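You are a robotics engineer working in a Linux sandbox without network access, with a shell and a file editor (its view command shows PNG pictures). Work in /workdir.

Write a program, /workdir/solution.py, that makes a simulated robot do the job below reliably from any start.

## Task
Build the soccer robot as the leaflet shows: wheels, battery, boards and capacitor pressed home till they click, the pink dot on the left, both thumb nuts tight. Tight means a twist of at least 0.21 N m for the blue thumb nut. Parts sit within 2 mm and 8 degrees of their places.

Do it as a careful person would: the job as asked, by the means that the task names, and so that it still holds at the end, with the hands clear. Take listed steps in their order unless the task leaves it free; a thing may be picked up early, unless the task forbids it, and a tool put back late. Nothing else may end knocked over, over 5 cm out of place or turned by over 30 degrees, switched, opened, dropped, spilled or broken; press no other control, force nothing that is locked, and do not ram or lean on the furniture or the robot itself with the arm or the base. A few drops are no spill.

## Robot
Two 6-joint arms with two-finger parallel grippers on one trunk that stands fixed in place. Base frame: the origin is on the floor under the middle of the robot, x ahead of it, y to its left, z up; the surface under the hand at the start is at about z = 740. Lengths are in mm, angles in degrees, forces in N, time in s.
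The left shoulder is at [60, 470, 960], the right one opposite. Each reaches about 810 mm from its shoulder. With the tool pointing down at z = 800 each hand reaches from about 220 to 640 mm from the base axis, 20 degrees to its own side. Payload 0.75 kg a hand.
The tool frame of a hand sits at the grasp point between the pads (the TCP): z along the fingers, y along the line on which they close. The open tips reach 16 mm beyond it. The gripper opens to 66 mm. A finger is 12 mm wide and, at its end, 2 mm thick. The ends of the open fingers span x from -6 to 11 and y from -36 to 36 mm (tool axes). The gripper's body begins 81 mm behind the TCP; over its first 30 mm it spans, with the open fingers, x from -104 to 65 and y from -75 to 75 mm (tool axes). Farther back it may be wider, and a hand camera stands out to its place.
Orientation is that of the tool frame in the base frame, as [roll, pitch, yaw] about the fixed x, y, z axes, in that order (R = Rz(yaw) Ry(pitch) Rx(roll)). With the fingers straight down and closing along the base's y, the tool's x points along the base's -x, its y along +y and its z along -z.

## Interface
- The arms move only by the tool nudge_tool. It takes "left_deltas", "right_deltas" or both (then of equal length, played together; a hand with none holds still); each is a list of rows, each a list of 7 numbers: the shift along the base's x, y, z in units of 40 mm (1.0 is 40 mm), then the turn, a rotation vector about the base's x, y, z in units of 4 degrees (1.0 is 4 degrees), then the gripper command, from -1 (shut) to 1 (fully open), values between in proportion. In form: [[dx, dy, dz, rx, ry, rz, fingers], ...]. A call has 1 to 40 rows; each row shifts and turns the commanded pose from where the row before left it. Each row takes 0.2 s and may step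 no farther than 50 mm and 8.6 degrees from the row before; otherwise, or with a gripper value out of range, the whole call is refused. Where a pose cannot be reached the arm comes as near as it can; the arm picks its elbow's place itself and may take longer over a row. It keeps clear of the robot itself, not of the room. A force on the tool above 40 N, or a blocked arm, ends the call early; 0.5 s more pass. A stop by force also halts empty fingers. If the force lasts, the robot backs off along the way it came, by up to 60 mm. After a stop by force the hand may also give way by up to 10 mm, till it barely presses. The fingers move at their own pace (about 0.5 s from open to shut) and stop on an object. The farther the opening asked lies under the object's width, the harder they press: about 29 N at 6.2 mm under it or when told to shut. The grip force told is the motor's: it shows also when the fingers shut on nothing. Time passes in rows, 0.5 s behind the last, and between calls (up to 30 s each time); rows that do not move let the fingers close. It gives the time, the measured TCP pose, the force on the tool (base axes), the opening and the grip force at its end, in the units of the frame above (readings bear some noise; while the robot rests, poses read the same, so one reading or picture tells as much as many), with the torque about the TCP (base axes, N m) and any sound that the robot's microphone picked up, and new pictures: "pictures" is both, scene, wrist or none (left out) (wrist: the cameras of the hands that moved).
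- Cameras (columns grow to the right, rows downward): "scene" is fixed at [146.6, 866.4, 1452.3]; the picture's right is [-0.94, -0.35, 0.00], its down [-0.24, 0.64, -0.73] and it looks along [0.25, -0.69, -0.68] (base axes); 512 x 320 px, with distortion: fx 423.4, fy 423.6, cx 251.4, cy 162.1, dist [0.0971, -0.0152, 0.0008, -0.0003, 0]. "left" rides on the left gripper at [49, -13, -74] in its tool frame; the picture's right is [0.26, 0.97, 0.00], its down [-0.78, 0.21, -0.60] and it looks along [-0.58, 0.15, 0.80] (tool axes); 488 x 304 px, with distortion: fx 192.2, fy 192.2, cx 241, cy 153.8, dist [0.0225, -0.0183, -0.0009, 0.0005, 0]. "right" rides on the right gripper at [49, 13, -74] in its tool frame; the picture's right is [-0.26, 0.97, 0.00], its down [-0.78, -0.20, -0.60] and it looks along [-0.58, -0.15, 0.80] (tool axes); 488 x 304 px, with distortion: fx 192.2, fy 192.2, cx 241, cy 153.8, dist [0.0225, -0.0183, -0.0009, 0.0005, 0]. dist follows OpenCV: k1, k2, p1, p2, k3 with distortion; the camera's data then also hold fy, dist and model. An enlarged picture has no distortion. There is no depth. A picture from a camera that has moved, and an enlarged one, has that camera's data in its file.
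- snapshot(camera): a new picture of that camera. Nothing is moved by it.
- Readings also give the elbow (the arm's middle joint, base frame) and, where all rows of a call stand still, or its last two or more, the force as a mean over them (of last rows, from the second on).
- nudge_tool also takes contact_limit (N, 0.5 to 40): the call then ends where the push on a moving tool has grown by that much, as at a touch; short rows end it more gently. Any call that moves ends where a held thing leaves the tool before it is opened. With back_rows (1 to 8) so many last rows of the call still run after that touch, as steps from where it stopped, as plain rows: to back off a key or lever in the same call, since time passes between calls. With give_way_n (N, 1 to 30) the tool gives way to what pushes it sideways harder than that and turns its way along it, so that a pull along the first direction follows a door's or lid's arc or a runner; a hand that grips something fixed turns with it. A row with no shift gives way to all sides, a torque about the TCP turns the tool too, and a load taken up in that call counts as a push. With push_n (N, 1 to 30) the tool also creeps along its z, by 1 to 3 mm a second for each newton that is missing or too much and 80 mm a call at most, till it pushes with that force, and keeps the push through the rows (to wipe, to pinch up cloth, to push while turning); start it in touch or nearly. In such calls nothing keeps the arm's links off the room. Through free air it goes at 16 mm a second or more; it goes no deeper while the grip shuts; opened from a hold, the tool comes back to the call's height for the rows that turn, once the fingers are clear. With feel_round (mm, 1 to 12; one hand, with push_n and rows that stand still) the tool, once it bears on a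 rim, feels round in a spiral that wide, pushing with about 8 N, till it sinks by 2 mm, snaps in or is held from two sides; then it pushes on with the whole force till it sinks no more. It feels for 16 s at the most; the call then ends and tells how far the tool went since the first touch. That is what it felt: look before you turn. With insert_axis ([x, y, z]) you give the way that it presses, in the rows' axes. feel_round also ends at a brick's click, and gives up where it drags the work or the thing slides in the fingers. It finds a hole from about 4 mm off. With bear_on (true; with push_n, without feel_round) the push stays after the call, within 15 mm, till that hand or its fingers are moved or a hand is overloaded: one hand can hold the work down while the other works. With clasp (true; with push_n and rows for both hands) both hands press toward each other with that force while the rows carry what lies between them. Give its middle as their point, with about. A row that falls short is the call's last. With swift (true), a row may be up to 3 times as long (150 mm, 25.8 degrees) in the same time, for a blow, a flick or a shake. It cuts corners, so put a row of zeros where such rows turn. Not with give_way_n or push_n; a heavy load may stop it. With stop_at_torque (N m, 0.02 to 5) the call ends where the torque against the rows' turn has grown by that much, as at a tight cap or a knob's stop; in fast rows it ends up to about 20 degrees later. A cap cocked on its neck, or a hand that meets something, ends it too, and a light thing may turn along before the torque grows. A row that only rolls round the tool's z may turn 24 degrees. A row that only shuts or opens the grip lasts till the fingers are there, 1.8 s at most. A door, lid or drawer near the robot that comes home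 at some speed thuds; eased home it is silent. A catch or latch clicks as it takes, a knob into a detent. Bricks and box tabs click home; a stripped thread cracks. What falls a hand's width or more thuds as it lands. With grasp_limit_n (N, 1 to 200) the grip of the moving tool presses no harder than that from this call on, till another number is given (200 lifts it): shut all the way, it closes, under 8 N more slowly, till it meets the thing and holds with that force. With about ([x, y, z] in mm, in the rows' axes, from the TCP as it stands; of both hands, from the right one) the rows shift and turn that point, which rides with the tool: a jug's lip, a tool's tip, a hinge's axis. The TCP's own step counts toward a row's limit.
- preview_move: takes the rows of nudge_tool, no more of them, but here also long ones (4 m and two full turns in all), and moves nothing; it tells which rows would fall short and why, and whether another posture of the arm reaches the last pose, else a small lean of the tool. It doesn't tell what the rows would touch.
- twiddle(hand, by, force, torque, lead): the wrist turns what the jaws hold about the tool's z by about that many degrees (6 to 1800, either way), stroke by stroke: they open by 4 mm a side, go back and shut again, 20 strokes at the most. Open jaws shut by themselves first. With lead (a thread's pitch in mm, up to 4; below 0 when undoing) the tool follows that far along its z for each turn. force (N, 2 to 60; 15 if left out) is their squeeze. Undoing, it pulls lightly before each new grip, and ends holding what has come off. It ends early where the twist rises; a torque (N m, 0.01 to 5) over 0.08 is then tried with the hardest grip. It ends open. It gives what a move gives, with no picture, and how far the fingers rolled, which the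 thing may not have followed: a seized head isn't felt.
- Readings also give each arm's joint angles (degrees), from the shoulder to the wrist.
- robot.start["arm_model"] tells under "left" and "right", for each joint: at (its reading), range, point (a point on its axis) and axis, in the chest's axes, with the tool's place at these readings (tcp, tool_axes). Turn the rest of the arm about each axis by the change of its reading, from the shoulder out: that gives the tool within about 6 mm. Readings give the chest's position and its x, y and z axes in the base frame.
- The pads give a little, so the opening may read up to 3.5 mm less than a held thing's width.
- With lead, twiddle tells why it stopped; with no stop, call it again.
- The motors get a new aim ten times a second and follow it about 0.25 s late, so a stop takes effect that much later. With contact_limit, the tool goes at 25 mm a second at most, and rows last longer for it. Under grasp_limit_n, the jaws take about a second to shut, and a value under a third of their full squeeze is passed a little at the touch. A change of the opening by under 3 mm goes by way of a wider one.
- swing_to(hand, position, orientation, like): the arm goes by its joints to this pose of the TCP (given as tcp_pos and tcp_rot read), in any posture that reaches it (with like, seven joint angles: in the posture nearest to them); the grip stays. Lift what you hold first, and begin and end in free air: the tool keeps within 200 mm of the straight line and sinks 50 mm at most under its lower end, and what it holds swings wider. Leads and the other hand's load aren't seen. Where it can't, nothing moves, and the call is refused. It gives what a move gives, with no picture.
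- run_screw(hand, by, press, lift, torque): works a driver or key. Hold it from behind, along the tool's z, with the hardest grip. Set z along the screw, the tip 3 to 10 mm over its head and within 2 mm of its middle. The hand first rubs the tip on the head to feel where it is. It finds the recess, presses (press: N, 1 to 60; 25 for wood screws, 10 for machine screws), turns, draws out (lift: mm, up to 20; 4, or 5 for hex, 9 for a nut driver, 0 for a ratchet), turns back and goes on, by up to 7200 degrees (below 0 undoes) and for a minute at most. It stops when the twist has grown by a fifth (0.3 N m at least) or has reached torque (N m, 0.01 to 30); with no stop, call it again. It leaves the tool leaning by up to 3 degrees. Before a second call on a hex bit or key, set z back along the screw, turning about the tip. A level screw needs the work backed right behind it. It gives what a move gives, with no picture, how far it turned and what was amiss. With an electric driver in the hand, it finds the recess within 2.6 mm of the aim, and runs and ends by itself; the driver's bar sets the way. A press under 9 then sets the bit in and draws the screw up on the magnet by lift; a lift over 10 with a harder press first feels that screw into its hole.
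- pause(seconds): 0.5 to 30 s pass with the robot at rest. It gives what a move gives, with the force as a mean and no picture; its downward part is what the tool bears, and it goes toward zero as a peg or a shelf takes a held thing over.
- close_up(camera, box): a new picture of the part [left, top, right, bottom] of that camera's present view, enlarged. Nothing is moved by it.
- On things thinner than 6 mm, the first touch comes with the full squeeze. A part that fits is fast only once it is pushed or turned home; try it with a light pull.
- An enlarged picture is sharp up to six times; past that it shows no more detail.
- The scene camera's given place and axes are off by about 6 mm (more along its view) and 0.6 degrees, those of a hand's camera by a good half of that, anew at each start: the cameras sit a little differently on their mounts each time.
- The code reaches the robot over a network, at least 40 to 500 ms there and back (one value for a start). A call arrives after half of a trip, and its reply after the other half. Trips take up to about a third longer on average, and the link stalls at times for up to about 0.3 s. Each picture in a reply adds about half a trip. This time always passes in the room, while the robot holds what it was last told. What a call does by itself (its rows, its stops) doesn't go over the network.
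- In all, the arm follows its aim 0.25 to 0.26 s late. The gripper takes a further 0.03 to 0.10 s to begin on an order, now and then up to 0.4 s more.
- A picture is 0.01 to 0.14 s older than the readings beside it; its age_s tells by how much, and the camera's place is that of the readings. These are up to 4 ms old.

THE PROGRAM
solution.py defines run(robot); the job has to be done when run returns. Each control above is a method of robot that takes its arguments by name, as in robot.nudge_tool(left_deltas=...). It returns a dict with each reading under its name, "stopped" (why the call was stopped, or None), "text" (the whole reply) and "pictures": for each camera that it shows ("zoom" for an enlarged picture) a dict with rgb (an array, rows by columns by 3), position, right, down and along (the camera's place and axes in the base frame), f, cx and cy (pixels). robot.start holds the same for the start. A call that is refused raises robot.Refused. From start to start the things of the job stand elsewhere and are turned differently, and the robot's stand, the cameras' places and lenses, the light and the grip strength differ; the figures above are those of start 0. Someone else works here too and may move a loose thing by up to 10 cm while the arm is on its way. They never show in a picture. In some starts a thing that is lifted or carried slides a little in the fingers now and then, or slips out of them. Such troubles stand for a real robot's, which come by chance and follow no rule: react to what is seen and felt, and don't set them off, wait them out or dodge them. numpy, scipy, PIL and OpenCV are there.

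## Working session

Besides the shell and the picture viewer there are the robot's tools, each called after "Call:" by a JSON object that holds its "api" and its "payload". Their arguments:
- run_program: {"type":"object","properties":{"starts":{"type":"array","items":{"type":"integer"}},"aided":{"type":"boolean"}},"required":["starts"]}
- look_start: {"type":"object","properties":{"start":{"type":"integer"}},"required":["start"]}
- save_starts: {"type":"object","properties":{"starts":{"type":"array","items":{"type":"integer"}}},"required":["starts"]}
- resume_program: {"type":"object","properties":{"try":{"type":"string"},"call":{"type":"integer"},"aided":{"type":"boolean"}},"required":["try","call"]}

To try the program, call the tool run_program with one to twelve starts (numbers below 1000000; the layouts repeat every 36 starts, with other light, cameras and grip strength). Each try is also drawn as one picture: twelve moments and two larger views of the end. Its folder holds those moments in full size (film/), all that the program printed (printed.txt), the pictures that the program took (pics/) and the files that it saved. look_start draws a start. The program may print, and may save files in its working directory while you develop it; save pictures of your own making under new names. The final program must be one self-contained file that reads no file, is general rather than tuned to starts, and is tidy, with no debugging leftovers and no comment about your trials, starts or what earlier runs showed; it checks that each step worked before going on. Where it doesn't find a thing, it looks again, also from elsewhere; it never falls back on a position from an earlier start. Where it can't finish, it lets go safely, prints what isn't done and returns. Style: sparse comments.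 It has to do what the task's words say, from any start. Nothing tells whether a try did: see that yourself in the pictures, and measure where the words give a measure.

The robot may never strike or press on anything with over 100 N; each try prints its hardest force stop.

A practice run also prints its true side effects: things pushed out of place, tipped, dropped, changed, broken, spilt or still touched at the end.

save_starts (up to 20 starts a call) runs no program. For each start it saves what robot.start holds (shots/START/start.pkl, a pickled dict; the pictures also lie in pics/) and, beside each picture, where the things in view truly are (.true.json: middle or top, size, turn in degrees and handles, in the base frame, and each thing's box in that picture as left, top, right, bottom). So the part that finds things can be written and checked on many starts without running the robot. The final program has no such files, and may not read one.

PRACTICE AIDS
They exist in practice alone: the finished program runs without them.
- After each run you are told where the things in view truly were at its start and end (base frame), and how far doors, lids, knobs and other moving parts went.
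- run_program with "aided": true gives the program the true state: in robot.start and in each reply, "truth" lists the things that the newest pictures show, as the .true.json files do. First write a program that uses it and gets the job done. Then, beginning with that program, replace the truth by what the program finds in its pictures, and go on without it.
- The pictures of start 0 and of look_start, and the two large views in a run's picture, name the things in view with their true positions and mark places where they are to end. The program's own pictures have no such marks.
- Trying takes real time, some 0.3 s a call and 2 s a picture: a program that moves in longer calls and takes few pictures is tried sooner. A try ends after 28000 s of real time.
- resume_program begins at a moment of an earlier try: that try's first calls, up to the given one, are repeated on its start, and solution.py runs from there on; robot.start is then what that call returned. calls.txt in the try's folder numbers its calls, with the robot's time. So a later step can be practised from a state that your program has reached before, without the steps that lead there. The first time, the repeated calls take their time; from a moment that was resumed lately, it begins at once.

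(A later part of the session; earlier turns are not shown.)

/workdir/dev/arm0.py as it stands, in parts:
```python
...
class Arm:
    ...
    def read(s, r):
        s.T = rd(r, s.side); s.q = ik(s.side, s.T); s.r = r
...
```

```bash
cd /workdir && cat dev/job.py dev/trace.py dev/t7.py dev/truth.py dev/tools.py
```

```text
# ---------------------------------------------------------------- the work

CLICKS = ('solenoid', 'motor', 'wheel', 'battery', 'capacitor', 'blue', 'red')


class Dropped(Trouble):
    """The part is no longer in the hand."""


def box_round(thing, T=None, margin=0.):
    shape = thing.kind.shape
    corners = np.array(np.meshgrid(*np.c_[shape.lo - margin, shape.hi + margin])).reshape(3, -1).T
    return apply(thing.T if T is None else T, corners)


def misfit(kind, T, goal):
    """Shift of the part's middle and its turn from T to the goal, leaving out turns that change nothing."""
    shift = apply(goal, kind.shape.mid) - apply(T, kind.shape.mid)
    if kind.round:
        a, b = T[:3, 2], goal[:3, 2] * (np.sign(T[:3, 2] @ goal[:3, 2]) if kind.name == 'spacer' else 1)
        return np.r_[shift, unit(np.cross(a, b)) * np.degrees(np.arccos(np.clip(a @ b, -1, 1)))]
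    return np.r_[shift, rotvec(goal[:3, :3] @ T[:3, :3].T)]


class Job:
    def __init__(self, robot):
        self.robot, self.world = robot, World()
        self.arms = {side: Arm(robot, side) for side in SIDES}

    # ---- moving

    def route(self, arm, goal):
        """Joint readings that lead to the goal clear of everything, lifted as far as that takes."""
        world, side, other = self.world, arm.side, self.arms[OTHER[arm.side]]
        points = thin(np.vstack(world.around(SHOULDER[side], 1100, arm.held)), 7)
        tall = thin(points[points[:, 2] > TABLE + 60], 20)
        bodies = [(gripper(side, opened(max(arm.width, 33 * arm.grip + 33), 1)), EYE)]
        if arm.held:
            bodies.append((arm.held.kind.bounds, inv(arm.hold.grip)))

        def room(q):
            T = fk(side, q + arm.offsets)
            near = points[np.abs(points - T[:3, 3]).max(1) < 270]
            gaps = [min(clearance(shape, T @ H, near), apply(T @ H, shape.tips)[:, 2].min() - TABLE) for shape, H in bodies]
            return min(*gaps, limb_gap(side, q, tall), arms_gap(side, q + arm.offsets, other.side, other.q + other.offsets) / 3)

        ends = np.array([arm.q, goal])
        apart = np.abs(np.diff(ends, axis=0)[0]) @ (8, 8, 5, 3, 3, 1.2)
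        s = (1 - np.cos(np.linspace(0, np.pi, int(apart / 45) + 4)))[:, None] / 2
        floor = np.minimum(11, np.minimum(room(arm.q) - 1 + s * apart / 12, room(goal) - 1 + (1 - s) * apart / 12))[:, 0]
        best = -np.inf, None
        for lift, draw in ((0, 0), (30, 0), (70, 0), (120, 30), (180, 80), (120, 150), (250, 150)):
            path = ends[0] + s * (ends[1] - ends[0])
            if lift:
                u = np.linspace(0, 1, len(s))
                for k in range(1, len(s) - 1):
                    path[k, :3] = raised(side, path[k], *np.multiply((lift, draw), min(1, 3.5 * u[k], 3.5 - 3.5 * u[k])))
            gap = min(room(q) - f for q, f in zip(path[1:-1], floor[1:-1]))
            best = max(best, (gap, path), key=lambda b: b[0])
            if gap >= 0:
                break
        trace('route', side, best[0], lift, len(s))
        if best[0] < -6:
            raise Trouble('no free way for the %s arm' % side)
        return best[1][1:]

    def travel(self, arm, G):
        q = arm.aim(G)
        if np.isnan(q).any():
            raise Trouble('a pose is out of reach')
        arm.follow(self.route(arm, q))
        self.check(arm)

    def check(self, arm):
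        if arm.held and arm.width < max(arm.hold.width - 7, -1):
            raise Dropped('the %s slipped out' % arm.held.kind.name)
        if arm.reply['stopped']:
            raise Trouble('the %s arm was stopped: %s' % (arm.side, arm.reply['stopped']))

    def rest(self, arm):
        k = 1 if arm.side == 'left' else -1
        if k * arm.T[1, 3] < 420 or arm.T[2, 3] < 930:
            self.travel(arm, pose((380, 470 * k, 980), DOWN))

    # ---- seeing

    def scenery(self, view, *without):
        things = [(t.kind.shape, t.T) for t in self.world.things if t not in without and t is not self.world.carried]
        for arm in self.arms.values():
            things.append((fingers_shape(round(arm.width, 1)), view.tool if arm is view.arm else arm.T))
            if arm.held and arm.held not in without:
                things.append((arm.held.kind.shape, arm.T @ inv(arm.hold.grip)))
        eye, ahead = view.T[:3, 3], view.rays(view.size / 2)
        cone = np.arctan(np.linalg.norm(view.size) / 2 / view.f)
        return [(shape, T) for shape, T in things for to in [apply(T, shape.mid) - eye]
                if np.arccos(unit(to) @ ahead) < cone + np.arcsin(min(1, shape.radius / np.linalg.norm(to)))]

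    def sight(self, view, slack=(2, 2, 2, .5, .5, .5)):
        """The correction that lays the assembly as it is known on the assembly in this picture."""
        chassis = self.world.chassis
        riders = [t for t in self.world.things if t.fitted and t.kind.name in ('motor', 'deck', 'solenoid')]
        T, share, cov = fit([view], chassis.kind.shape, chassis.T, self.scenery(view, chassis, *riders), slack, 1.5 * slack[0],
                            riders=[(t.kind.shape, inv(chassis.T) @ t.T) for t in riders])
        trace('sight', view, [(t.kind.shape, T @ inv(chassis.T) @ t.T) for t in (chassis, *riders)], self.scenery(view, chassis, *riders), share, T, chassis.T, cov)
        return T @ inv(chassis.T) if share > 0.4 else EYE

    def feel(self, arm, view, fix=EYE, loose=1.):
        """Measure how the part sits in the hand."""
        thing = arm.held
        T = view.tool @ inv(arm.hold.grip)
        others = [(shape, U if shape is fingers_shape(round(arm.width, 1)) else fix @ U) for shape, U in self.scenery(view, thing)]
        tries = []
        for scale, hunt in ((loose, 0), (3, 8)):
            slack = spread(np.multiply((1.5, .5, 1.5, 1, 2.5, 1), scale), view.tool)
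            tries.append(fit([view], thing.kind.shape, T, others, slack, 1.2 + scale, hunt))
            if tries[0][1] > 0.7:
                break
        found, share, cov = max(tries, key=lambda t: t[1])
        trace('feel', view, [(thing.kind.shape, found)], others, share, inv(view.tool) @ found, inv(view.tool) @ T, cov)
        if share > 0.4:
            arm.hold = arm.hold._replace(grip=inv(found) @ view.tool)
        return share

    # ---- taking

    def take(self, thing, hold):
        arm, kind = self.arms[hold.side], thing.kind
        self.rest(self.arms[OTHER[hold.side]])
        grip = inv(thing.T) @ hold.part @ hold.grip
        arm.grip = 1.
        self.travel(arm, back(thing.T @ grip, STANDOFF))
        for distance, slack in ((25, (4, 4, 1.5, .5, .5, 5)), (0, (1.5, 1.5, 1, .4, .4, 2))):
            view = arm.look(box_round(thing, margin=3 * slack[0]))
            T, share, cov = fit([view], kind.shape, thing.T, self.scenery(view, thing), slack, slack[0], 2.5 * slack[0])
            trace('find', view, [(kind.shape, T)], self.scenery(view, thing), share, T, thing.T, cov)
            if share < 0.45:
                raise Trouble('the %s is not where it was' % kind.name)
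            if kind.round:
                grip = inv(T) @ nudged(thing.T @ grip, misfit(kind, thing.T, T), thing.centre)
                hold = hold._replace(part=T @ grip @ inv(hold.grip))
            thing.T = T
            arm.grip = opened(hold.width) / 33 - 1
            arm.line(back(T @ grip, distance), pace=10)
            self.check(arm)
        arm.settle(thing.T @ grip, 1., tries=2)
        arm.fingers(0)
        trace('note', 'gripped', kind.name, arm.width, hold.width, arm.miss(thing.T @ grip))
        if abs(arm.width - hold.width + 1.5) > 4.5:
            raise Trouble('the %s is not in the grip' % kind.name)
        arm.held = self.world.carried = thing
        arm.hold = hold
        arm.line(pose(Z * 45) @ arm.T, pace=10, free=False)
        self.check(arm)
        self.feel(arm, arm.look(box_round(thing, arm.T @ inv(hold.grip), 6)))

    def hand_over(self, giver, taker_hold):
        thing, taker = giver.held, self.arms[taker_hold.side]
        cost, T = meeting(self.world, thing.kind, giver.hold, taker_hold, True)
        if T is None:
            raise Trouble('the hands cannot meet')
        self.travel(giver, T @ giver.hold.grip)
        taker.grip = 1.
        self.travel(taker, back(T @ taker_hold.grip, STANDOFF))
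        T = giver.T @ inv(giver.hold.grip)
        for distance, slack in ((22, (2.5, 2.5, 2.5, 1.5, 1.5, 1.5)), (0, (1.2, 1.2, 1.2, 1, 1, 1))):
            view = taker.look(box_round(thing, T, 20))
            view.on_table = False
            hand = fingers_shape(round(giver.width, 1))
            others = [(s, U) for s, U in self.scenery(view, thing) if s is not hand or U is view.tool]
            found, share, cov = fit([view], thing.kind.shape, T, others, slack, 1.5 * slack[0], riders=[(hand, giver.hold.grip)])
            trace('meet', view, [(thing.kind.shape, found), (hand, found @ giver.hold.grip)], others, share, found, T, cov)
            if share > 0.4:
                T = found
            taker.grip = opened(taker_hold.width) / 33 - 1
            taker.line(back(T @ taker_hold.grip, distance), pace=10)
            self.check(taker)
        taker.settle(T @ taker_hold.grip, 0.8, tries=2)
        taker.fingers(0)
        trace('note', 'taken', taker.width, taker_hold.width, taker.miss(T @ taker_hold.grip))
        if abs(taker.width - taker_hold.width + 1.5) > 4.5:
            raise Trouble('the %s did not change hands' % thing.kind.name)
        giver.fingers(opened(giver.hold.width, 9))
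        taker.held, taker.hold, giver.held = thing, taker_hold, None
        giver.line(back(giver.T, STANDOFF), pace=10)
        self.rest(giver)
        view = taker.look(box_round(thing, taker.T @ inv(taker_hold.grip), 6))
        view.on_table = False
        self.feel(taker, view, loose=1.5)
        return taker

    # ---- putting

    def align(self, arm, seat, way, height):
        """Bring the part over its seat, as the camera shows both. Gives the tool's pose at the seat."""
        thing = arm.held
        for turn_ in range(4):
            T = arm.T @ inv(arm.hold.grip)
            view = arm.look(np.vstack([box_round(thing, T, 5), box_round(thing, seat, 35)]))
            fix = self.sight(view)
            self.feel(arm, view, fix)
            T = arm.T @ inv(arm.hold.grip)
            aim = pose(way * height) @ fix @ seat
            miss = misfit(thing.kind, T, aim)
            G = nudged(arm.T, miss, apply(T, thing.kind.shape.mid))
            lead = apply(inv(arm.T), apply(T, thing.kind.shape.mid) - way * thing.kind.lead)
            off = arm.miss(G, lead)[:3]
            trace('note', 'align', off, miss[3:])
            if np.linalg.norm(np.cross(off, way)) < 0.6 and abs(off @ way) < 2 and np.linalg.norm(miss[3:]) < 1.2:
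                break
            arm.settle(G, 0.5, lead, pace=8)
            self.check(arm)
        return pose(-way * height) @ G, lead

    def put(self, arm, goal):
        thing, way = arm.held, goal.way
        name = thing.kind.name
        place = min((Station(self.world, arm.side, thing, goal, arm.hold, askew).best(0) for askew in (False, True)), key=lambda h: h.cost)
        if not np.isfinite(place.cost):
            raise Trouble('the %s cannot be put on its place with this grip' % name)
        self.travel(arm, pose(way * (goal.stroke + 22)) @ place.part @ arm.hold.grip)
        arm.line(pose(way * (goal.stroke + 7)) @ place.part @ arm.hold.grip, pace=8)
        arm.heard = ''
        if goal.final:
            G, lead = self.align(arm, place.part, way, goal.stroke + 3)
        else:
            G, lead = place.part @ arm.hold.grip, np.zeros(3)
        left = -arm.miss(G, lead)[:3] @ way
        while left > 0.8:
            step = 3 if left > goal.stroke - 7 or left < 8 else min(15, left - 5)
            arm.line(pose(way * max(left - step, 0)) @ G, pace=5, free=False)
            was, left = left, -arm.miss(G, lead)[:3] @ way
            trace('note', 'down', left, arm.miss(pose(way * left) @ G, lead), arm.force, arm.heard)
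            self.check(arm)
            if was - left < 0.3 * min(step, was):
                break
        for force in (6, 12, 18, 24, 30) if name in CLICKS and goal.final else (4,):
            if 'click' in arm.heard:
                break
            arm.push(G, -way * force, lead)
            trace('note', 'push', force, arm.miss(G, lead), arm.force, arm.heard, arm.reply['stopped'])
            if arm.reply['stopped']:
                break
        arm.relax()
        arm.fingers(opened(arm.hold.width, 5))
        thing.T, thing.fitted = goal.T if goal.final else place.part, goal.final
        arm.held = self.world.carried = None
        arm.line(back(arm.T, 30), pace=8)
        arm.grip = 1.
        arm.line(pose(Z * 15) @ back(arm.T, 20))
        if goal.final:
            view = arm.look(box_round(thing, margin=35))
            thing.fitted = False
            fix = self.sight(view)
            thing.fitted = True
            others = [(shape, U if U is view.tool else fix @ U) for shape, U in self.scenery(view, thing)]
            T, share, cov = fit([view], thing.kind.shape, fix @ thing.T, others, (2, 2, 3, 3, 3, 3), 3)
            trace('after', view, [(thing.kind.shape, T)], others, share, inv(fix) @ T, thing.T, cov)

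    def fit_one(self, name):
        world = self.world
        way = choose(world, world.loose(name), world.goals(name))
        if way.thing is None:
            raise Trouble('no way to fit the %s' % name)
        trace('note', 'WAY', name, way.hold.side, way.cost, way.goal and way.goal.final, way.taker and way.taker.side, way.hold.grip[:3, 2:].T.ravel())
        self.take(way.thing, way.hold)
        arm = self.arms[way.hold.side]
        while way.taker:
            arm = self.hand_over(arm, way.taker)
            way = choose(world, [arm.held], world.goals(name), arm.hold)
            if way.thing is None:
                raise Trouble('no way to fit the %s' % name)
        self.put(arm, way.goal)

    # ---- getting to know the arms

    def view_pose(self, arm, point, yaw, tilt, roll, distance):
        """A tool pose that shows the point in the part of the picture that the fingers leave free."""
        out = point - SHOULDER[arm.side]
        R = turn(Z * (np.degrees(np.arctan2(out[1], out[0])) + yaw)) @ turn(-Y * tilt) @ DOWN @ turn(Z * roll)
        return pose(point - R @ apply(arm.camera, unit((0, -0.5, 1)) * distance), R)

    def calibrate(self):
        chassis, sights = self.world.chassis, []
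        guess, shape = chassis.T, chassis.kind.shape
        for arm in self.arms.values():
            self.rest(self.arms[OTHER[arm.side]])
            for k, wish in enumerate(((0, 20, 0), (30, 40, 0), (0, 55, 30), (-30, 40, 0), (0, 25, -100), (0, 30, 140))):
                poses = (self.view_pose(arm, chassis.centre, wish[0] * f, wish[1] + more, wish[2], 270) for more in (0, 10, 20, 30) for f in (1, 0.6))
                G = next((G for G in poses if strain(ik(arm.side, G)) < 6), None)
                if G is None:
                    continue
                self.travel(arm, G)
                arm.send([arm.cmd])
                if not any(s[0] is arm for s in sights):
                    view = View(self.robot.close_up(camera=arm.side, box=[120, 60, 360, 210])['pictures']['zoom'], arm.nominal)
                    view.on_table = False
                    T, share, cov = fit([view], fingers_shape(arm.width), EYE, slack=(5, 5, 5, .35, .35, .35), reach=8)
                    trace('mount', view, [(fingers_shape(arm.width), T)], [], share, T, EYE, cov)
                    if share > 0.6:
                        arm.mount = inv(T) @ arm.nominal
                rough = sum(s[0] is arm for s in sights) < 2
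                view = arm.look(box_round(chassis, margin=25 if rough else 0))
                others = [(fingers_shape(arm.width), view.tool)]
                T, share, cov = max((fit([view], shape, nudged(chassis.T, np.r_[0, 0, 0, 0, 0, a], chassis.centre), others, (20, 20, 20, 4, 4, 4), 8, 45)
                                     for a in ((0, 6, -6) if rough else (0,))), key=lambda f: f[1])
                trace('calib', view, [(shape, T)], others, share, T, chassis.T, cov)
                if share > 0.55:
                    sights.append((arm, view.q, inv(view.T) @ T, cov))
                    chassis.T = calibrate(list(self.arms.values()), sights, chassis.T, guess)
        return sights


import pickle, time, traceback
np.set_printoptions(precision=1, suppress=True, linewidth=200)
LOG = open('log.txt', 'w'); PICS = []; CLOCK = [0., 0]; ROWS = []
def fmt(a):
    if isinstance(a, (float, np.floating)): return '%.1f' % a
    return str(a)
def overlay(view, things, others, text):
    im = (255 * (view.rgb[..., ::-1] / 255.) ** 0.7).astype(np.uint8)
    for i, (shape, T) in enumerate(things):
        e = Edges(view, shape, T, list(others) + things[:i] + things[i + 1:], gap=4, most=1500)
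        if not len(e.P): continue
        _, uv, _, off, q = e.search(T, 2., 1.)
        for p, o, qq in zip(uv, off, q):
            x, y = p.round().astype(int); im[y, x] = (0, 255, 0) if qq > .25 and abs(o) < 1.3 else (0, 0, 255)
    cv2.putText(im, text, (3, 13), 0, 0.45, (0, 255, 255), 1)
    return im
def shape_name(shape):
    return next((k.name for k in KINDS.values() if k.shape is shape), None) or ('fingers', 2 * shape.hi[1] - 54)
def trace(tag, *a):
    if tag == 'reply':
        arm, r = a; CLOCK[0] = r['clock']
        ROWS.append((r['clock'], arm.side, getattr(arm, 'cmd', arm.q).copy(), arm.q.copy(), np.r_[r[arm.side + '_force'], r[arm.side + '_ft_torque']], arm.width))
        extra = [l for l in r.get('text', '').splitlines() if not l.startswith(('left_', 'right_', 'clock', 'chest'))]
        if extra and r['clock'] > 0: print('%.0f   ~' % CLOCK[0], ' | '.join(extra)[:300], file=LOG)
    elif tag == 'note' or tag == 'route':
        if tag == 'note' or a[1] < 0: print('%.0f' % CLOCK[0], *[tag] * (tag == 'route'), *map(fmt, a), file=LOG)
    else:
        view, things, others, share, T, T0, cov = a; n = CLOCK[1] = CLOCK[1] + 1; mid = things[0][0].mid
        print('%.0f #%d' % (CLOCK[0], n), tag, '%.2f' % share, 'moved', apply(T, mid) - apply(T0, mid), rotvec(T[:3, :3] @ T0[:3, :3].T), 'sd', np.sqrt(np.diag(cov)).max().round(2), file=LOG)
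        pickle.dump(dict(tag=tag, rgb=cv2.imencode('.jpg', view.rgb, [1, 97])[1], f=view.f, c=view.c, T=view.T, tool=getattr(view, 'tool', None), on_table=view.on_table, share=share, T0=T0,
                         things=[(shape_name(s), U) for s, U in things], others=[(shape_name(s), U) for s, U in others]), open('f%03d.pkl' % n, 'wb'))
    LOG.flush()

def save(job, name):
    w = job.world
    pickle.dump(dict(arms={s: (a.errors, a.mount, a.trim, a.cmd, a.grip, a.nominal, a.shift, a.lens) for s, a in job.arms.items()}, things=[(t.kind.name, t.T, t.fitted) for t in w.things],
                     clutter=w.clutter, bare=w.bare, meet=w.meeting_point), open(name + '.pkl', 'wb'))
def stub(job):
    w = job.world; seen = {}
    for t in job.robot.start['truth']: seen[t['name'], tuple(t['centre'])] = t
    w.things = [t for t in map(from_truth, seen.values()) if t]
    o = np.round((w.loose('red')[0].centre - (394, -153, 768)) / 50) * 50
    w.chassis = Thing(KINDS['chassis'], pose(o + (450, 40, 774.5))); w.things.append(w.chassis); w.chassis.fitted = True
    w.meeting_point = np.array([320 + o[0] * .6, 0, 950.])
    w.bare = np.mgrid[270 + o[0]:640 + o[0]:15, -450:520:15].reshape(2, -1).T
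    w.clutter = np.vstack([np.mgrid[405:475:5, 215:430:5, 745:765:5].reshape(3, -1).T, np.mgrid[690:700:10, -60:330:10, 750:1000:10].reshape(3, -1).T]) + o
    if not w.loose('capacitor'): w.things.append(Thing(KINDS['capacitor'], spin(Z, -78, o + (444.5, -310, 740))))
    for p in ((257, 96), (270, -70)): w.things.append(Thing(KINDS['nut'], pose(o + (*p, 740))))
def run(robot):
    job = Job(robot)
    try:
        stub(job); job.calibrate(); save(job, 'cal'); trace('note', 'chassis', job.world.chassis.T[:3, 3], rotvec(job.world.chassis.T))
        for name in ('solenoid', 'motor'):
            job.fit_one(name)
        job.fit_one('motor')
    except Exception:
        traceback.print_exc(file=LOG); print(traceback.format_exc()[-600:])
    LOG.flush(); pickle.dump(ROWS, open('rows.pkl', 'wb'))
def from_truth(t):
    n = t['name']; c = np.array(t['centre']); yaw = t['yaw']; tilt = t['tilt']
    name = next((v for k, v in (('motor', 'motor'), ('solenoid', 'solenoid'), ('deck', 'deck'), ('bar', 'bar'), ('spacer', 'spacer'), ('wheel', 'wheel'), ('battery', 'battery'),
            ('red driver', 'red'), ('blue control', 'blue'), ('capacitor', 'capacitor'), ('nut', 'nut')) if k in n), None)
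    if name is None: return None
    R = turn(Z * (yaw + 90))
    if tilt > 60: R = R @ turn(X * 90)
    mid = {'motor': (0, 0, 34), 'solenoid': (-6, 0, 12), 'deck': (8, 0, 6), 'bar': (0, 0, 4), 'spacer': (0, 0, 20), 'wheel': (0, 0, 8), 'battery': (0, -2.5, 13), 'red': (-1, 0, 24),
           'blue': (-1, 0, 24), 'capacitor': (0, 0, 22.5), 'nut': (0, 0, 7.5)}[name]
    return Thing(KINDS[name], pose(c - R @ mid, R))
import pickle, glob, sys, time, json
def trace(*a, **k): pass
for f in ('kin', 'vis', 'parts', 'arm', 'plan', 'job'):
    exec(compile(open(f'/workdir/dev/{f}.py').read(), f'/workdir/dev/{f}.py', 'exec'))
np.set_printoptions(precision=2, suppress=True, linewidth=200)

def overlay(view, things, k=2, others=(), text=''):
    im = cv2.resize(view.rgb[..., ::-1], None, fx=k, fy=k, interpolation=cv2.INTER_CUBIC)
    im = (255 * (im / 255.) ** 0.7).astype(np.uint8)
    for i, (shape, T) in enumerate(things):
        e = Edges(view, shape, T, list(others) + things[:i] + things[i + 1:], gap=3, most=3000)
        if not len(e.P): continue
        _, uv, _, off, q = e.search(T, 2., 1.)
        for p, o, qq in zip(uv, off, q):
            x, y = ((p + .5) * k - .5).round().astype(int)
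            im[y:y + 1 + (k > 1), x:x + 1 + (k > 1)] = (0, 255, 0) if qq > .25 and abs(o) < 1.3 else (0, 0, 255)
    cv2.putText(im, text, (3, 13), 0, 0.45, (0, 255, 255), 1)
    return im

def sheet(ims, cols, out='/workdir/v/m.png'):
    h = max(i.shape[0] for i in ims); w = max(i.shape[1] for i in ims)
    M = np.zeros(((len(ims) + cols - 1) // cols * h, cols * w, 3), np.uint8)
    for k, i in enumerate(ims): M[k // cols * h:k // cols * h + i.shape[0], k % cols * w:k % cols * w + i.shape[1]] = i
    cv2.imwrite(out, M)

def loadpic(path):
    d = json.load(open(path[:-4] + '.json')); d['rgb'] = cv2.imread(path)[..., ::-1].copy()
    return d

def bundle(build, P, free, items, iters=6, reach=4., prior=1.0, slack=(30, 30, 30, 10, 10, 10), verbose=True):
    """items: [view, T, others]; refines P[free] and each T."""
    P0 = dict(P)
    for it in range(iters):
        r = max(2., reach / 1.4 ** it)
        shape = build(P)
        var = [build({**P, k: P[k] + 0.02}) for k in free]
        n = len(free); m = len(items)
        H = np.zeros((n + 6 * m,) * 2); g = np.zeros(n + 6 * m)
        H[:n, :n] += np.eye(n) / prior ** 2; g[:n] -= np.array([P[k] - P0[k] for k in free]) / prior ** 2
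        tot = hit = 0
        for i, item in enumerate(items):
            view, T, others = item[:3]
            e = Edges(view, shape, T, others, gap=3, most=2000)
            W, uv, across, off, q = e.search(T, r, 1.)
            eye = apply(inv(T), view.T[:3, 3])
            Jp = np.array([((view.project(apply(T, s.outline(eye, 1, e.counts)[0][e.index])) - uv) * across).sum(1) / 0.02 for s in var]).reshape(n, -1).T
            Jp[np.abs(Jp) > 60] = 0
            J = np.c_[Jp, edge_rows(view, W, across, apply(T, shape.mid))]
            w = e.weight * q / (1 + (off / (0.5 * r)) ** 2) ** 2
            idx = np.r_[np.arange(n), n + 6 * i + np.arange(6)]
            H[np.ix_(idx, idx)] += J.T @ (J * w[:, None]); g[idx] += J.T @ (w * off)
            H[np.ix_(idx[n:], idx[n:])] += np.diag(1 / np.square(np.array(item[3] if len(item) > 3 else slack, float)))
            tot += e.weight.sum(); hit += (e.weight * (q > .25) * (np.abs(off) < 1.3)).sum()
        d = np.linalg.solve(H, g) * 1.3
        for k, v in zip(free, d): P[k] = P[k] + v
        for i, item in enumerate(items): item[1] = nudged(item[1], d[n + 6 * i:n + 6 * i + 6], apply(item[1], shape.mid))
    if verbose: print('share %.3f' % (hit / tot), ' '.join(f'{k}={P[k]:.2f}' for k in free))
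    return P

def arms0():
    class R: start = pickle.load(open('/workdir/shots/0/start.pkl', 'rb'))
    E, C = pickle.load(open('/workdir/v/arms0.pkl', 'rb')); A = {}
    for s in E: A[s] = Arm(R, s); A[s].errors, A[s].mount = E[s]
    return A, C
def calview(arm, pic, j5=0):
    v = View(pic); v.q = ik(arm.side, pose(arm.shift) @ v.read @ inv(arm.nominal), np.array([0, 0, 0, j5, 0, 0.])); return arm.place(v)
```

Call:
{"api": "run_program", "payload": {"starts": [0], "aided": true}}

```text
start 0: the program ran to its end; ended at 197 s after 88 calls; force stops 0; side effects: bot motor is still touched; picture: runs/016_start0/film.png
truly, at the start (base frame, mm): gear motor middle [363.0, 320.0, 774.0], turned -22.0 degrees; gear motor middle [266.0, 408.0, 774.0], turned 68.0 degrees; gear motor middle [402.0, 493.0, 774.0], turned 175.0 degrees; gear motor middle [614.0, 193.0, 774.0], turned 171.0 degrees; kicker solenoid middle [538.0, 191.0, 752.0], turned -128.0 degrees; green circuit deck middle [533.0, -185.0, 766.0], turned -90.0 degrees; black marker bar middle [312.0, -214.0, 756.0], turned -91.0 degrees; white spacer middle [324.0, 0.0, 760.0], turned 126.0 degrees; white spacer middle [312.0, -97.0, 760.0], turned -149.0 degrees; yellow robot wheel middle [316.0, 101.0, 748.0], turned 0.0 degrees; yellow robot wheel middle [303.0, 208.0, 748.0], turned -36.0 degrees; yellow robot wheel middle [334.0, 429.0, 748.0], turned -77.0 degrees; yellow robot wheel middle [602.0, 338.0, 748.0], turned 90.0 degrees; orange battery middle [592.0, -374.0, 753.0], turned -86.0 degrees; red driver board middle [394.0, -153.0, 768.0], turned -90.0 degrees; blue control board middle [394.0, -229.0, 768.0], turned -90.0 degrees
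truly, at the end (base frame, mm): gear motor middle [363.0, 320.0, 774.0], turned -22.0 degrees; gear motor middle [266.0, 408.0, 774.0], turned 68.0 degrees; gear motor middle [402.0, 493.0, 774.0], turned 175.0 degrees; gear motor middle [611.0, 190.0, 821.0], turned 170.0 degrees; kicker solenoid middle [396.0, 41.0, 786.0], turned -91.0 degrees; green circuit deck middle [533.0, -185.0, 766.0], turned -90.0 degrees; black marker bar middle [312.0, -214.0, 756.0], turned -91.0 degrees; white spacer middle [312.0, -97.0, 760.0], turned -149.0 degrees; yellow robot wheel middle [316.0, 101.0, 748.0], turned 0.0 degrees; yellow robot wheel middle [303.0, 208.0, 748.0], turned -36.0 degrees; yellow robot wheel middle [334.0, 429.0, 748.0], turned -77.0 degrees; yellow robot wheel middle [602.0, 338.0, 748.0], turned 90.0 degrees; orange battery middle [592.0, -374.0, 753.0], turned -86.0 degrees; red driver board middle [394.0, -153.0, 768.0], turned -90.0 degrees; blue control board middle [394.0, -229.0, 768.0], turned -90.0 degrees; black capacitor middle [444.0, -311.0, 762.0], turned -178.0 degrees
Traceback (most recent call last):
  File "solution.py", line 1657, in run
    job.fit_one(name)
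    ~~~~~~~~~~~^^^^^^
  File "solution.py", line 1553, in fit_one
    self.put(arm, way.goal)
    ~~~~~~~~^^^^^^^^^^^^^^^
  File "solution.py", line 1500, in put
    raise Trouble('the %s cannot be put on its place with this grip' % name)
<run_path>.Trouble: the motor cannot be put on its place with this grip
```

```bash
cd /workdir && cat runs/016_start0/log.txt; ls runs/016_start0 | head -50
```

```text
0 route right -1.0 250 25
6   ~ right joints allow a turn about the tool's z of: [170.0, -170.0]
6 route left -1.0 250 13
10   ~ left joints allow a turn about the tool's z of: [170.0, -170.0]
11   ~ left joints allow a turn about the tool's z of: [170.0, -170.0]
11 #1 mount 0.99 moved [-4.   1.8  4.4] [ 0.  -0.3  0.2] sd 0.15
11 #2 calib 0.93 moved [ 6.4 -2.8 -0.7] [ 0.7 -2.8 -2.4] sd 0.4
11 route left -1.0 250 18
18   ~ left joints allow a turn about the tool's z of: [240.0, -100.0]
19   ~ left joints allow a turn about the tool's z of: [240.0, -100.0]
19 #3 calib 0.93 moved [ 1.1  2.2 -0.9] [ 0.9 -0.2  0.2] sd 0.41
19 route left -1.0 250 20
25   ~ left joints allow a turn about the tool's z of: [100.0, -250.0]
26   ~ left joints allow a turn about the tool's z of: [100.0, -250.0]
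26 #4 calib 0.88 moved [ 0.  -0.2  1.4] [0.  0.2 0.1] sd 0.21
26 route left -1.0 250 16
34   ~ left joints allow a turn about the tool's z of: [270.0, -70.0]
35   ~ left joints allow a turn about the tool's z of: [270.0, -70.0]
35 #5 calib 0.94 moved [-0.5 -0.6  0.3] [-0.  -0.7  0.1] sd 0.34
35 route left -1.0 250 13
44   ~ left joints allow a turn about the tool's z of: [30.0, -310.0]
45   ~ left joints allow a turn about the tool's z of: [30.0, -310.0]
45 #6 calib 0.93 moved [ 0.4 -0.1 -0.6] [-0.2 -0.2  0. ] sd 0.22
45 route left -1.0 250 22
54   ~ left joints allow a turn about the tool's z of: [170.0, -170.0]
54 route right -1.0 250 26
61   ~ right joints allow a turn about the tool's z of: [170.0, -170.0]
62   ~ right joints allow a turn about the tool's z of: [170.0, -170.0]
62 #7 mount 0.96 moved [ 3.3 -3.9 -3.1] [ 0.2  0.3 -0.1] sd 0.15
62 #8 calib 0.95 moved [ 7.2  2.2 -1.7] [-1.4 -0.8  2.6] sd 0.37
62 route right -1.0 250 17
69   ~ right joints allow a turn about the tool's z of: [240.0, -100.0]
70   ~ right joints allow a turn about the tool's z of: [240.0, -100.0]
70 #9 calib 0.91 moved [-0.5  2.   1.6] [ 0.2 -0.1  0.1] sd 0.32
70 route right -1.0 250 19
77   ~ right joints allow a turn about the tool's z of: [110.0, -240.0]
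78   ~ right joints allow a turn about the tool's z of: [110.0, -240.0]
78 #10 calib 0.88 moved [ 1.3 -0.2  0.2] [-0.3 -0.1 -0.2] sd 0.21
78 route right -1.0 250 18
86   ~ right joints allow a turn about the tool's z of: [270.0, -70.0]
87   ~ right joints allow a turn about the tool's z of: [270.0, -70.0]
87 #11 calib 0.95 moved [ 0.6 -1.1 -0.1] [-0.3 -0.2 -0.2] sd 0.3
87 route right -1.0 250 15
97   ~ right joints allow a turn about the tool's z of: [30.0, -310.0]
98   ~ right joints allow a turn about the tool's z of: [30.0, -310.0]
98 #12 calib 0.96 moved [-0.2 -0.   0.1] [-0.3 -0.4 -0.2] sd 0.28
98 chassis [448.6  41.4 774.3] [-0.  -0.   0.4]
98 WAY solenoid left 0.0 True None [ 0.   0.  -1.   3.   0.  21.6]
98 route right -1.0 250 26
106   ~ right joints allow a turn about the tool's z of: [170.0, -170.0]
106 route left -1.0 250 26
113   ~ left joints allow a turn about the tool's z of: [160.0, -180.0]
113 #13 find 0.73 moved [-1.   2.2  0.4] [ 0.  -0.   0.8] sd 0.5
116   ~ left joints allow a turn about the tool's z of: [160.0, -180.0]
116 #14 find 0.80 moved [-0.3  0.   0.1] [-0.1 -0.1 -0.1] sd 0.33
119   ~ left joints allow a turn about the tool's z of: [160.0, -180.0]
120   ~ left joints allow a turn about the tool's z of: [160.0, -180.0]
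122   ~ left joints allow a turn about the tool's z of: [160.0, -180.0]
123   ~ left joints allow a turn about the tool's z of: [160.0, -180.0]
123 gripped solenoid 24.4 26.0 [-1.3  0.7 -7.4  1.3  0.4 -0.2]
125   ~ left joints allow a turn about the tool's z of: [160.0, -180.0]
125 #15 feel 0.94 moved [2.6 0.4 7.3] [-0.4  0.9  0.1] sd 0.46
125 route left -1.0 250 10
130   ~ left joints allow a turn about the tool's z of: [220.0, -120.0]
132   ~ left joints allow a turn about the tool's z of: [220.0, -120.0]
132 #16 sight 0.91 moved [0.5 0.7 0.5] [ 0.2 -0.   0.1] sd 0.23
132 #17 feel 0.71 moved [ 0.  -0.1  0.3] [ 0.   0.2 -0.1] sd 0.81
132 align [ -1.3   2.1 -12. ] [ 1.1  0.9 -0. ]
134   ~ left joints allow a turn about the tool's z of: [220.0, -120.0]
136   ~ left joints allow a turn about the tool's z of: [220.0, -120.0]
137   ~ left joints allow a turn about the tool's z of: [220.0, -120.0]
139   ~ left joints allow a turn about the tool's z of: [220.0, -120.0]
139 #18 sight 0.89 moved [0.5 0.7 0.2] [ 0.1  0.  -0. ] sd 0.21
139 #19 feel 0.78 moved [ 0.  -0.   0.1] [ 0.1  0.2 -0. ] sd 0.81
139 align [-0.5  0.5 -6.2] [ 0.9  0.7 -0.1]
141   ~ left joints allow a turn about the tool's z of: [220.0, -120.0]
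142   ~ left joints allow a turn about the tool's z of: [220.0, -120.0]
143   ~ left joints allow a turn about the tool's z of: [220.0, -120.0]
145   ~ left joints allow a turn about the tool's z of: [220.0, -120.0]
145 #20 sight 0.92 moved [0.5 0.6 0.3] [ 0.1 -0.  -0. ] sd 0.22
145 #21 feel 0.78 moved [-0.1 -0.   0.1] [ 0.1 -0.1 -0. ] sd 0.76
145 align [-0.4  0.9 -5.7] [ 0.9  0.7 -0. ]
147   ~ left joints allow a turn about the tool's z of: [220.0, -120.0]
148   ~ left joints allow a turn about the tool's z of: [220.0, -120.0]
150   ~ left joints allow a turn about the tool's z of: [220.0, -120.0]
151   ~ left joints allow a turn about the tool's z of: [220.0, -120.0]
151 #22 sight 0.90 moved [0.6 0.5 0.4] [ 0.1 -0.   0. ] sd 0.22
151 #23 feel 0.75 moved [-0.1 -0.   0. ] [ 0.1 -0.1 -0.2] sd 0.77
151 align [-0.3  0.8 -5. ] [ 1.   0.8 -0.2]
153   ~ left joints allow a turn about the tool's z of: [220.0, -120.0]
154   ~ left joints allow a turn about the tool's z of: [220.0, -120.0]
156   ~ left joints allow a turn about the tool's z of: [220.0, -120.0]
157   ~ left joints allow a turn about the tool's z of: [220.0, -120.0]
158   ~ left joints allow a turn about the tool's z of: [220.0, -120.0]
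158 down 18.2 [-0.2 -0.1 -0.   0.4  0.7  0. ] [-8.1  9.6 -1.1] 
160   ~ left joints allow a turn about the tool's z of: [220.0, -120.0]
160 push 6 [ 0.1 -1.5 -0.6  0.2  0.6  0. ] [ 4.  -4.1  3.3]  None
162   ~ left joints allow a turn about the tool's z of: [220.0, -120.0]
162 push 12 [ 0.2 -1.8  2.5  0.3  0.5  0.1] [ 4.4 -5.5  7.2]  None
163   ~ left joints allow a turn about the tool's z of: [220.0, -120.0]
163 push 18 [ 0.  -1.9  2.7  0.3  0.6  0.1] [ 10.9 -12.6  14.1]  None
165   ~ left joints allow a turn about the tool's z of: [220.0, -120.0]
165 push 24 [-0.2 -1.9  2.9  0.4  0.7  0.1] [ 11.  -12.   21.2]  None
166   ~ left joints allow a turn about the tool's z of: [220.0, -120.0]
166 push 30 [-0.1 -2.   2.9  0.5  0.7  0.1] [ 6.6 -6.6 24.2]  None
168   ~ left joints allow a turn about the tool's z of: [220.0, -120.0]
169   ~ left joints allow a turn about the tool's z of: [220.0, -120.0]
172   ~ left joints allow a turn about the tool's z of: [220.0, -120.0]
173   ~ left joints allow a turn about the tool's z of: [220.0, -120.0]
173 #24 sight 0.87 moved [-0.   0.7  0.5] [ 0.1 -0.2 -0.6] sd 0.14
173 #25 after 0.71 moved [ 0.3 -0.3 -0.3] [-0.2  1.1 -0.5] sd 1.37
173 WAY motor left 6.2 True None [-0.9  0.  -0.5  5.9  0.  32.4]
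173 route left -1.0 250 26
184   ~ left joints allow a turn about the tool's z of: [50.0, -290.0]
184 #26 find 0.85 moved [-0.4 -0.6  0.5] [-0.2 -0.1  0. ] sd 5.0
187   ~ left joints allow a turn about the tool's z of: [50.0, -290.0]
187 #27 find 0.80 moved [-0.3  1.   0.4] [-0.1  0.  -0. ] sd 2.0
190   ~ left joints allow a turn about the tool's z of: [50.0, -290.0]
191   ~ left joints allow a turn about the tool's z of: [50.0, -290.0]
192   ~ left joints allow a turn about the tool's z of: [50.0, -290.0]
194   ~ left joints allow a turn about the tool's z of: [50.0, -290.0]
194 gripped motor 24.1 25 [ 1.8  1.8 -4.9  1.  -0.1  0.9]
196   ~ left joints allow a turn about the tool's z of: [60.0, -290.0]
196 #28 feel 0.78 moved [5.4 0.4 1.8] [-0.4  0.5  0.8] sd 3.0
Traceback (most recent call last):
  File "solution.py", line 1657, in run
    job.fit_one(name)
    ~~~~~~~~~~~^^^^^^
  File "solution.py", line 1553, in fit_one
    self.put(arm, way.goal)
    ~~~~~~~~^^^^^^^^^^^^^^^
  File "solution.py", line 1500, in put
    raise Trouble('the %s cannot be put on its place with this grip' % name)
<run_path>.Trouble: the motor cannot be put on its place with this grip
cal.pkl
calls.txt
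f001.pkl
f002.pkl
f003.pkl
f004.pkl
f005.pkl
f006.pkl
f007.pkl
f008.pkl
f009.pkl
f010.pkl
f011.pkl
f012.pkl
f013.pkl
f014.pkl
f015.pkl
f016.pkl
f017.pkl
f018.pkl
f019.pkl
f020.pkl
f021.pkl
f022.pkl
f023.pkl
f024.pkl
f025.pkl
f026.pkl
f027.pkl
f028.pkl
film
film.png
log.txt
pics
printed.txt
rows.pkl
solution.py
```

View /workdir/runs/016_start0/film.png

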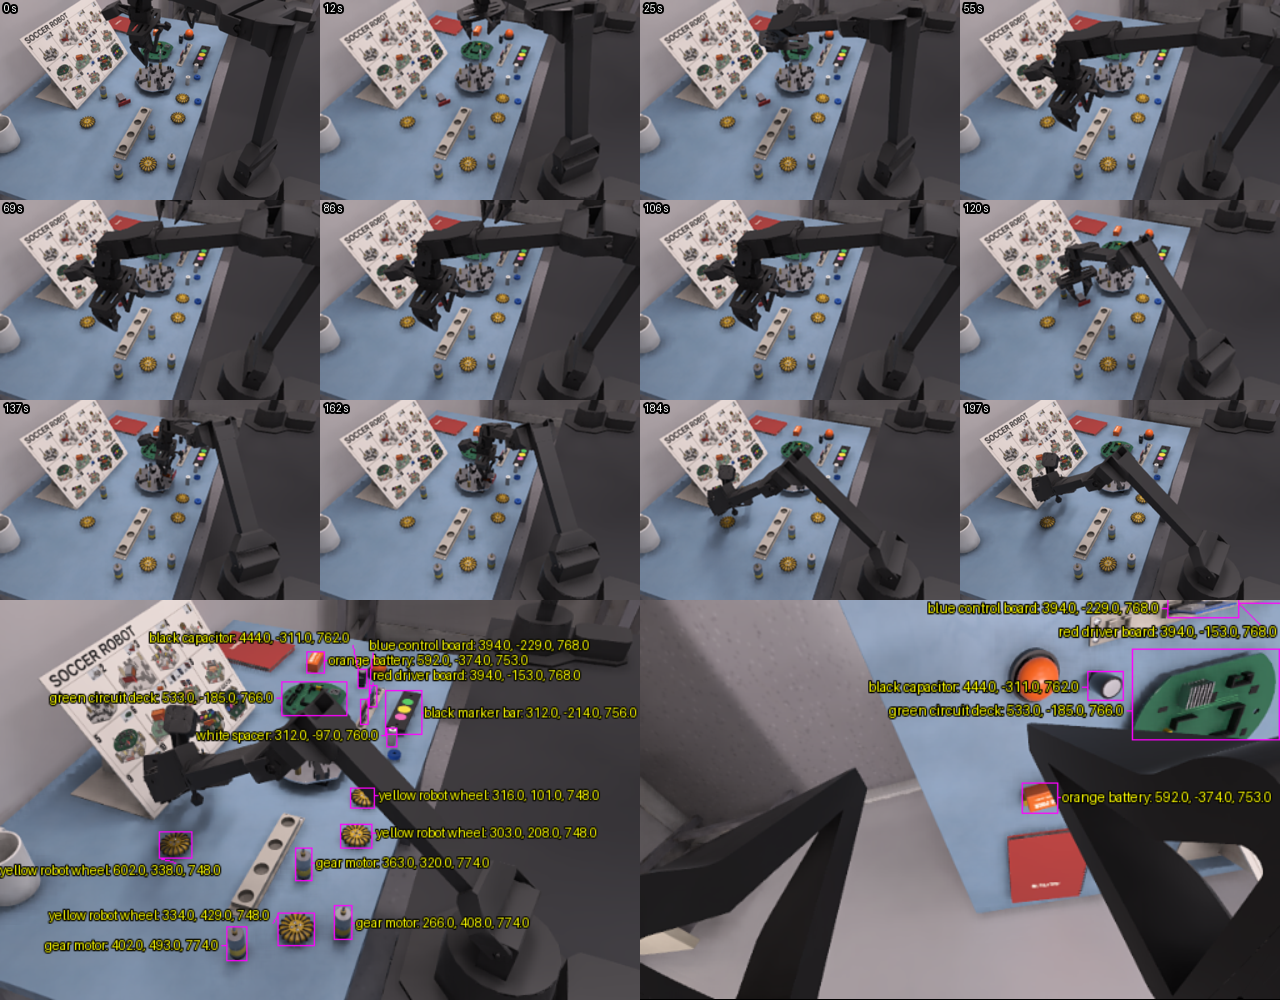

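```bash
cd /workdir && cat > dev/x.py <<'E'
exec(open('/workdir/dev/tools.py').read())
R=pickle.load(open(sys.argv[1]+'/rows.pkl','rb'))
last=None
for t,s,c,q,f,w in R:
    if float(sys.argv[2])<=t<=float(sys.argv[3]):
        print('%.0f'%t,s[0],'q',q.round(2),'prevcmd-q',(c-q).round(2), f[:3].round(0))
E
./py dev/x.py runs/016_start0 112 166; grep -n "" runs/016_start0/calls.txt | sed -n 55,70p | cut -c1-260; cat dev/t6.py
```

```text
113 l q [-31.02  51.21  55.09   1.05  71.39  10.04] prevcmd-q [ 31.05 -58.01  56.69   0.66   0.96  -7.87] [-1.  1.  1.]
116 l q [-30.92  52.61  57.25   1.    67.86   9.3 ] prevcmd-q [-0.44 -0.53 -3.93  0.95  4.25  0.35] [ 2. -1.  3.]
119 l q [-30.84  55.04  57.63   1.02  65.04   9.32] prevcmd-q [-0.38 -1.41 -1.81  1.    3.59 -0.64] [-8.  5.  2.]
120 l q [-30.88  55.04  57.65   1.08  64.71   9.25] prevcmd-q [-0.35  0.78 -1.73  0.92  0.89 -0.71] [ 0. -0.  3.]
122 l q [-30.88  55.05  57.7    1.08  64.65   9.25] prevcmd-q [-0.34  0.77 -1.78  0.92  1.1  -0.71] [ 1. -0.  2.]
123 l q [-30.89  55.14  57.55   1.02  65.02   9.27] prevcmd-q [-0.33  0.69 -1.63  0.98  0.73 -0.73] [-8.  6.  2.]
125 l q [-30.74  50.63  57.18   0.18  69.62   9.68] prevcmd-q [-0.48  5.19 -1.26  1.82 -3.86 -1.14] [-0. -1. -7.]
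130 l q [-52.25  46.2   60.5    2.84  70.12 -50.51] prevcmd-q [21.34  2.28 -4.85 -1.8   0.11 59.53] [ 1. -1.  1.]
132 l q [-52.33  47.08  61.42   2.88  68.18 -50.49] prevcmd-q [ 0.06 -0.2  -1.92 -0.42  2.89  0.04] [-1.  3.  2.]
134 l q [-52.32  47.12  62.17   2.9   67.26 -50.43] prevcmd-q [ 0.06  0.9  -2.43 -0.56  1.85  0.45] [-0.  1.  1.]
136 l q [-52.33  47.17  62.32   3.18  67.35 -50.45] prevcmd-q [ 0.18  1.02 -2.28 -0.45  1.26  0.34] [-9. 11. -0.]
137 l q [-52.31  47.16  62.34   3.11  67.27 -50.41] prevcmd-q [ 0.16  1.03 -2.3  -0.38  1.35  0.24] [-8. 10. -1.]
139 l q [-52.32  47.32  62.15   2.95  67.44 -50.56] prevcmd-q [ 0.18  0.87 -2.11 -0.22  1.18  0.45] [-8.  9.  0.]
141 l q [-52.32  47.42  62.     3.02  67.57 -50.58] prevcmd-q [ 0.17  0.77 -1.96 -0.29  1.05  0.03] [-8. 10.  0.]
142 l q [-52.38  47.45  61.94   3.02  67.59 -50.54] prevcmd-q [ 0.12  0.69 -1.78 -0.21  0.89  0.42] [-6.  8.  0.]
143 l q [-52.39  47.48  61.91   3.02  67.6  -50.54] prevcmd-q [ 0.05  0.66 -1.75 -0.21  0.89  0.43] [-4.  5. -0.]
145 l q [-52.39  47.48  61.91   3.02  67.59 -50.55] prevcmd-q [ 0.21  0.66 -1.75 -0.21  0.9   0.43] [-4.  6.  0.]
147 l q [-52.39  47.47  61.94   3.02  67.57 -50.55] prevcmd-q [ 0.21  0.67 -1.78 -0.21  0.91  0.44] [-3.  4.  0.]
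148 l q [-52.39  47.49  61.95   3.02  67.55 -50.56] prevcmd-q [ 0.19  0.76 -2.02 -0.14  1.18  0.41] [-3.  4.  0.]
150 l q [-52.38  47.49  61.96   3.02  67.53 -50.54] prevcmd-q [ 0.17  0.76 -2.03 -0.14  1.2   0.4 ] [-3.  4. -0.]
151 l q [-52.38  47.51  61.97   3.02  67.5  -50.54] prevcmd-q [ 0.17  0.74 -2.04 -0.14  1.22  0.4 ] [-4.  4. -1.]
153 l q [-52.4   47.58  61.88   3.14  67.66 -50.31] prevcmd-q [ 0.19  0.66 -1.95 -0.27  1.07  0.17] [-5.  8. -0.]
154 l q [-52.39  47.56  61.8    3.14  67.76 -50.29] prevcmd-q [ 0.17  0.83 -2.18 -0.11  1.29  0.27] [-9. 10. -0.]
156 l q [-52.38  47.69  61.37   3.22  68.15 -50.7 ] prevcmd-q [ 0.16  0.7  -1.76 -0.32  0.89  0.32] [-8. 11. -0.]
157 l q [-52.36  47.72  61.34   3.21  68.15 -50.47] prevcmd-q [ 0.14  0.67 -1.72 -0.3   0.9  -0.03] [-3.  4.  0.]
158 l q [-52.45  47.71  61.34   3.33  68.46 -50.51] prevcmd-q [ 0.23  0.69 -1.72 -0.43  0.59  0.5 ] [-8. 10. -1.]
160 l q [-52.42  49.07  62.3    3.44  66.35 -50.55] prevcmd-q [ 0.05 -0.92 -2.83 -0.53  3.1   0.54] [ 4. -4.  3.]
162 l q [-52.35  49.27  62.53   3.29  65.89 -50.34] prevcmd-q [ 0.05  0.9  -1.48 -0.32  1.69  0.04] [ 4. -6.  7.]
163 l q [-52.36  49.24  62.64   3.37  65.75 -50.39] prevcmd-q [ 0.06  1.72 -1.26 -0.42  1.83  0.1 ] [ 11. -13.  14.]
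165 l q [-52.36  49.15  62.83   3.39  65.5  -50.4 ] prevcmd-q [ 0.06  2.58 -1.12 -0.45  2.07  0.1 ] [ 11. -12.  21.]
55:55 142.1 s nudge_tool
56:56 143.4 s nudge_tool
57:57 144.8 s nudge_tool
58:58 145.2 s close_up
59:59 147.0 s nudge_tool
60:60 148.3 s nudge_tool
61:61 149.7 s nudge_tool
62:62 151.0 s nudge_tool
63:63 151.4 s close_up
64:64 153.1 s nudge_tool
65:65 154.4 s nudge_tool
66:66 155.8 s nudge_tool
67:67 157.1 s nudge_tool
68:68 158.4 s nudge_tool
69:69 160.0 s nudge_tool
70:70 161.5 s nudge_tool

import pickle
def run(robot):
    log = []
    try: go(robot, log)
    finally: pickle.dump(log, open('log.pkl', 'wb'))
def go(robot, log):
    L, R = Arm(robot, 'left'), Arm(robot, 'right')
    rng = np.random.default_rng(0)
    def note(tag, a):
        r = a.reply; log.append((tag, a.side, a.cmd.copy(), a.q.copy(), np.r_[r[a.side + '_force'], r[a.side + '_ft_torque']], r['clock'], r['stopped']))
    # closeness
    for name, RL, RR in (('facing', turn(X * -80) @ DOWN, turn(X * 80) @ DOWN @ turn(Z * 90)), ('square', turn(X * -45) @ DOWN @ turn(Z * 90), turn(X * 45) @ DOWN @ turn(Z * 0)),
                         ('sixty', turn(X * -30) @ DOWN @ turn(Z * 90), turn(X * 35) @ DOWN @ turn(Z * -90))):
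        c = np.array([330, 0, 950.])
        GL, GR = pose(c, RL), pose(c, RR)
        off = 16 if name == 'sixty' else 0
        GL, GR = pose([off, 0, 0]) @ GL, pose([-off, 0, 0]) @ GR
        try:
            R.swing(R.aim(GR @ pose((0, 0, -150)))); L.swing(L.aim(GL @ pose((0, 0, -100)))); L.line(GL @ pose((0, 0, -14)))
            for d in (80, 50, 30, 14):
                r = R.line(GR @ pose((0, 0, -d))); note('near', R)
                print(name, d, (inv(GR) @ R.T)[:3, 3].round(1), r['stopped'], r['text'][:110].replace('\n', ' '))
            robot.snapshot(camera='scene')
            R.line(GR @ pose((0, 0, -150))); L.line(GL @ pose((0, 0, -100)))
        except robot.Refused as e: print(name, 'refused', e)
    R.swing(R.aim(pose([300, -300, 1000], DOWN)))
    L.fingers(0)
    for Rm in (turn(X * -45) @ DOWN @ turn(Z * 90), turn(Y * -45) @ DOWN):
        G = pose([430, 190, 770], Rm)
        L.swing(L.aim(pose([0, 0, 80]) @ G)); L.line(G); note('free', L)
        L.line(pose([0, 0, -35]) @ G, pace=5, contact_limit=8); note('touch', L)
        q0 = L.q.copy(); J = jacobian('left', q0)
        for k in range(14):
            F = np.r_[rng.normal(size=2) * 3, -rng.uniform(6, 22)]
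            tau = J[:3].T @ F * 57.3 / 1000
            L.send([q0 + L.band(q0).mean(0) + tau / np.array([4, 4.6, 4, 1.5, 1.5, 1.5])] * 3); note('press', L)
        L.line(pose([0, 0, 60]) @ G, free=False)
```

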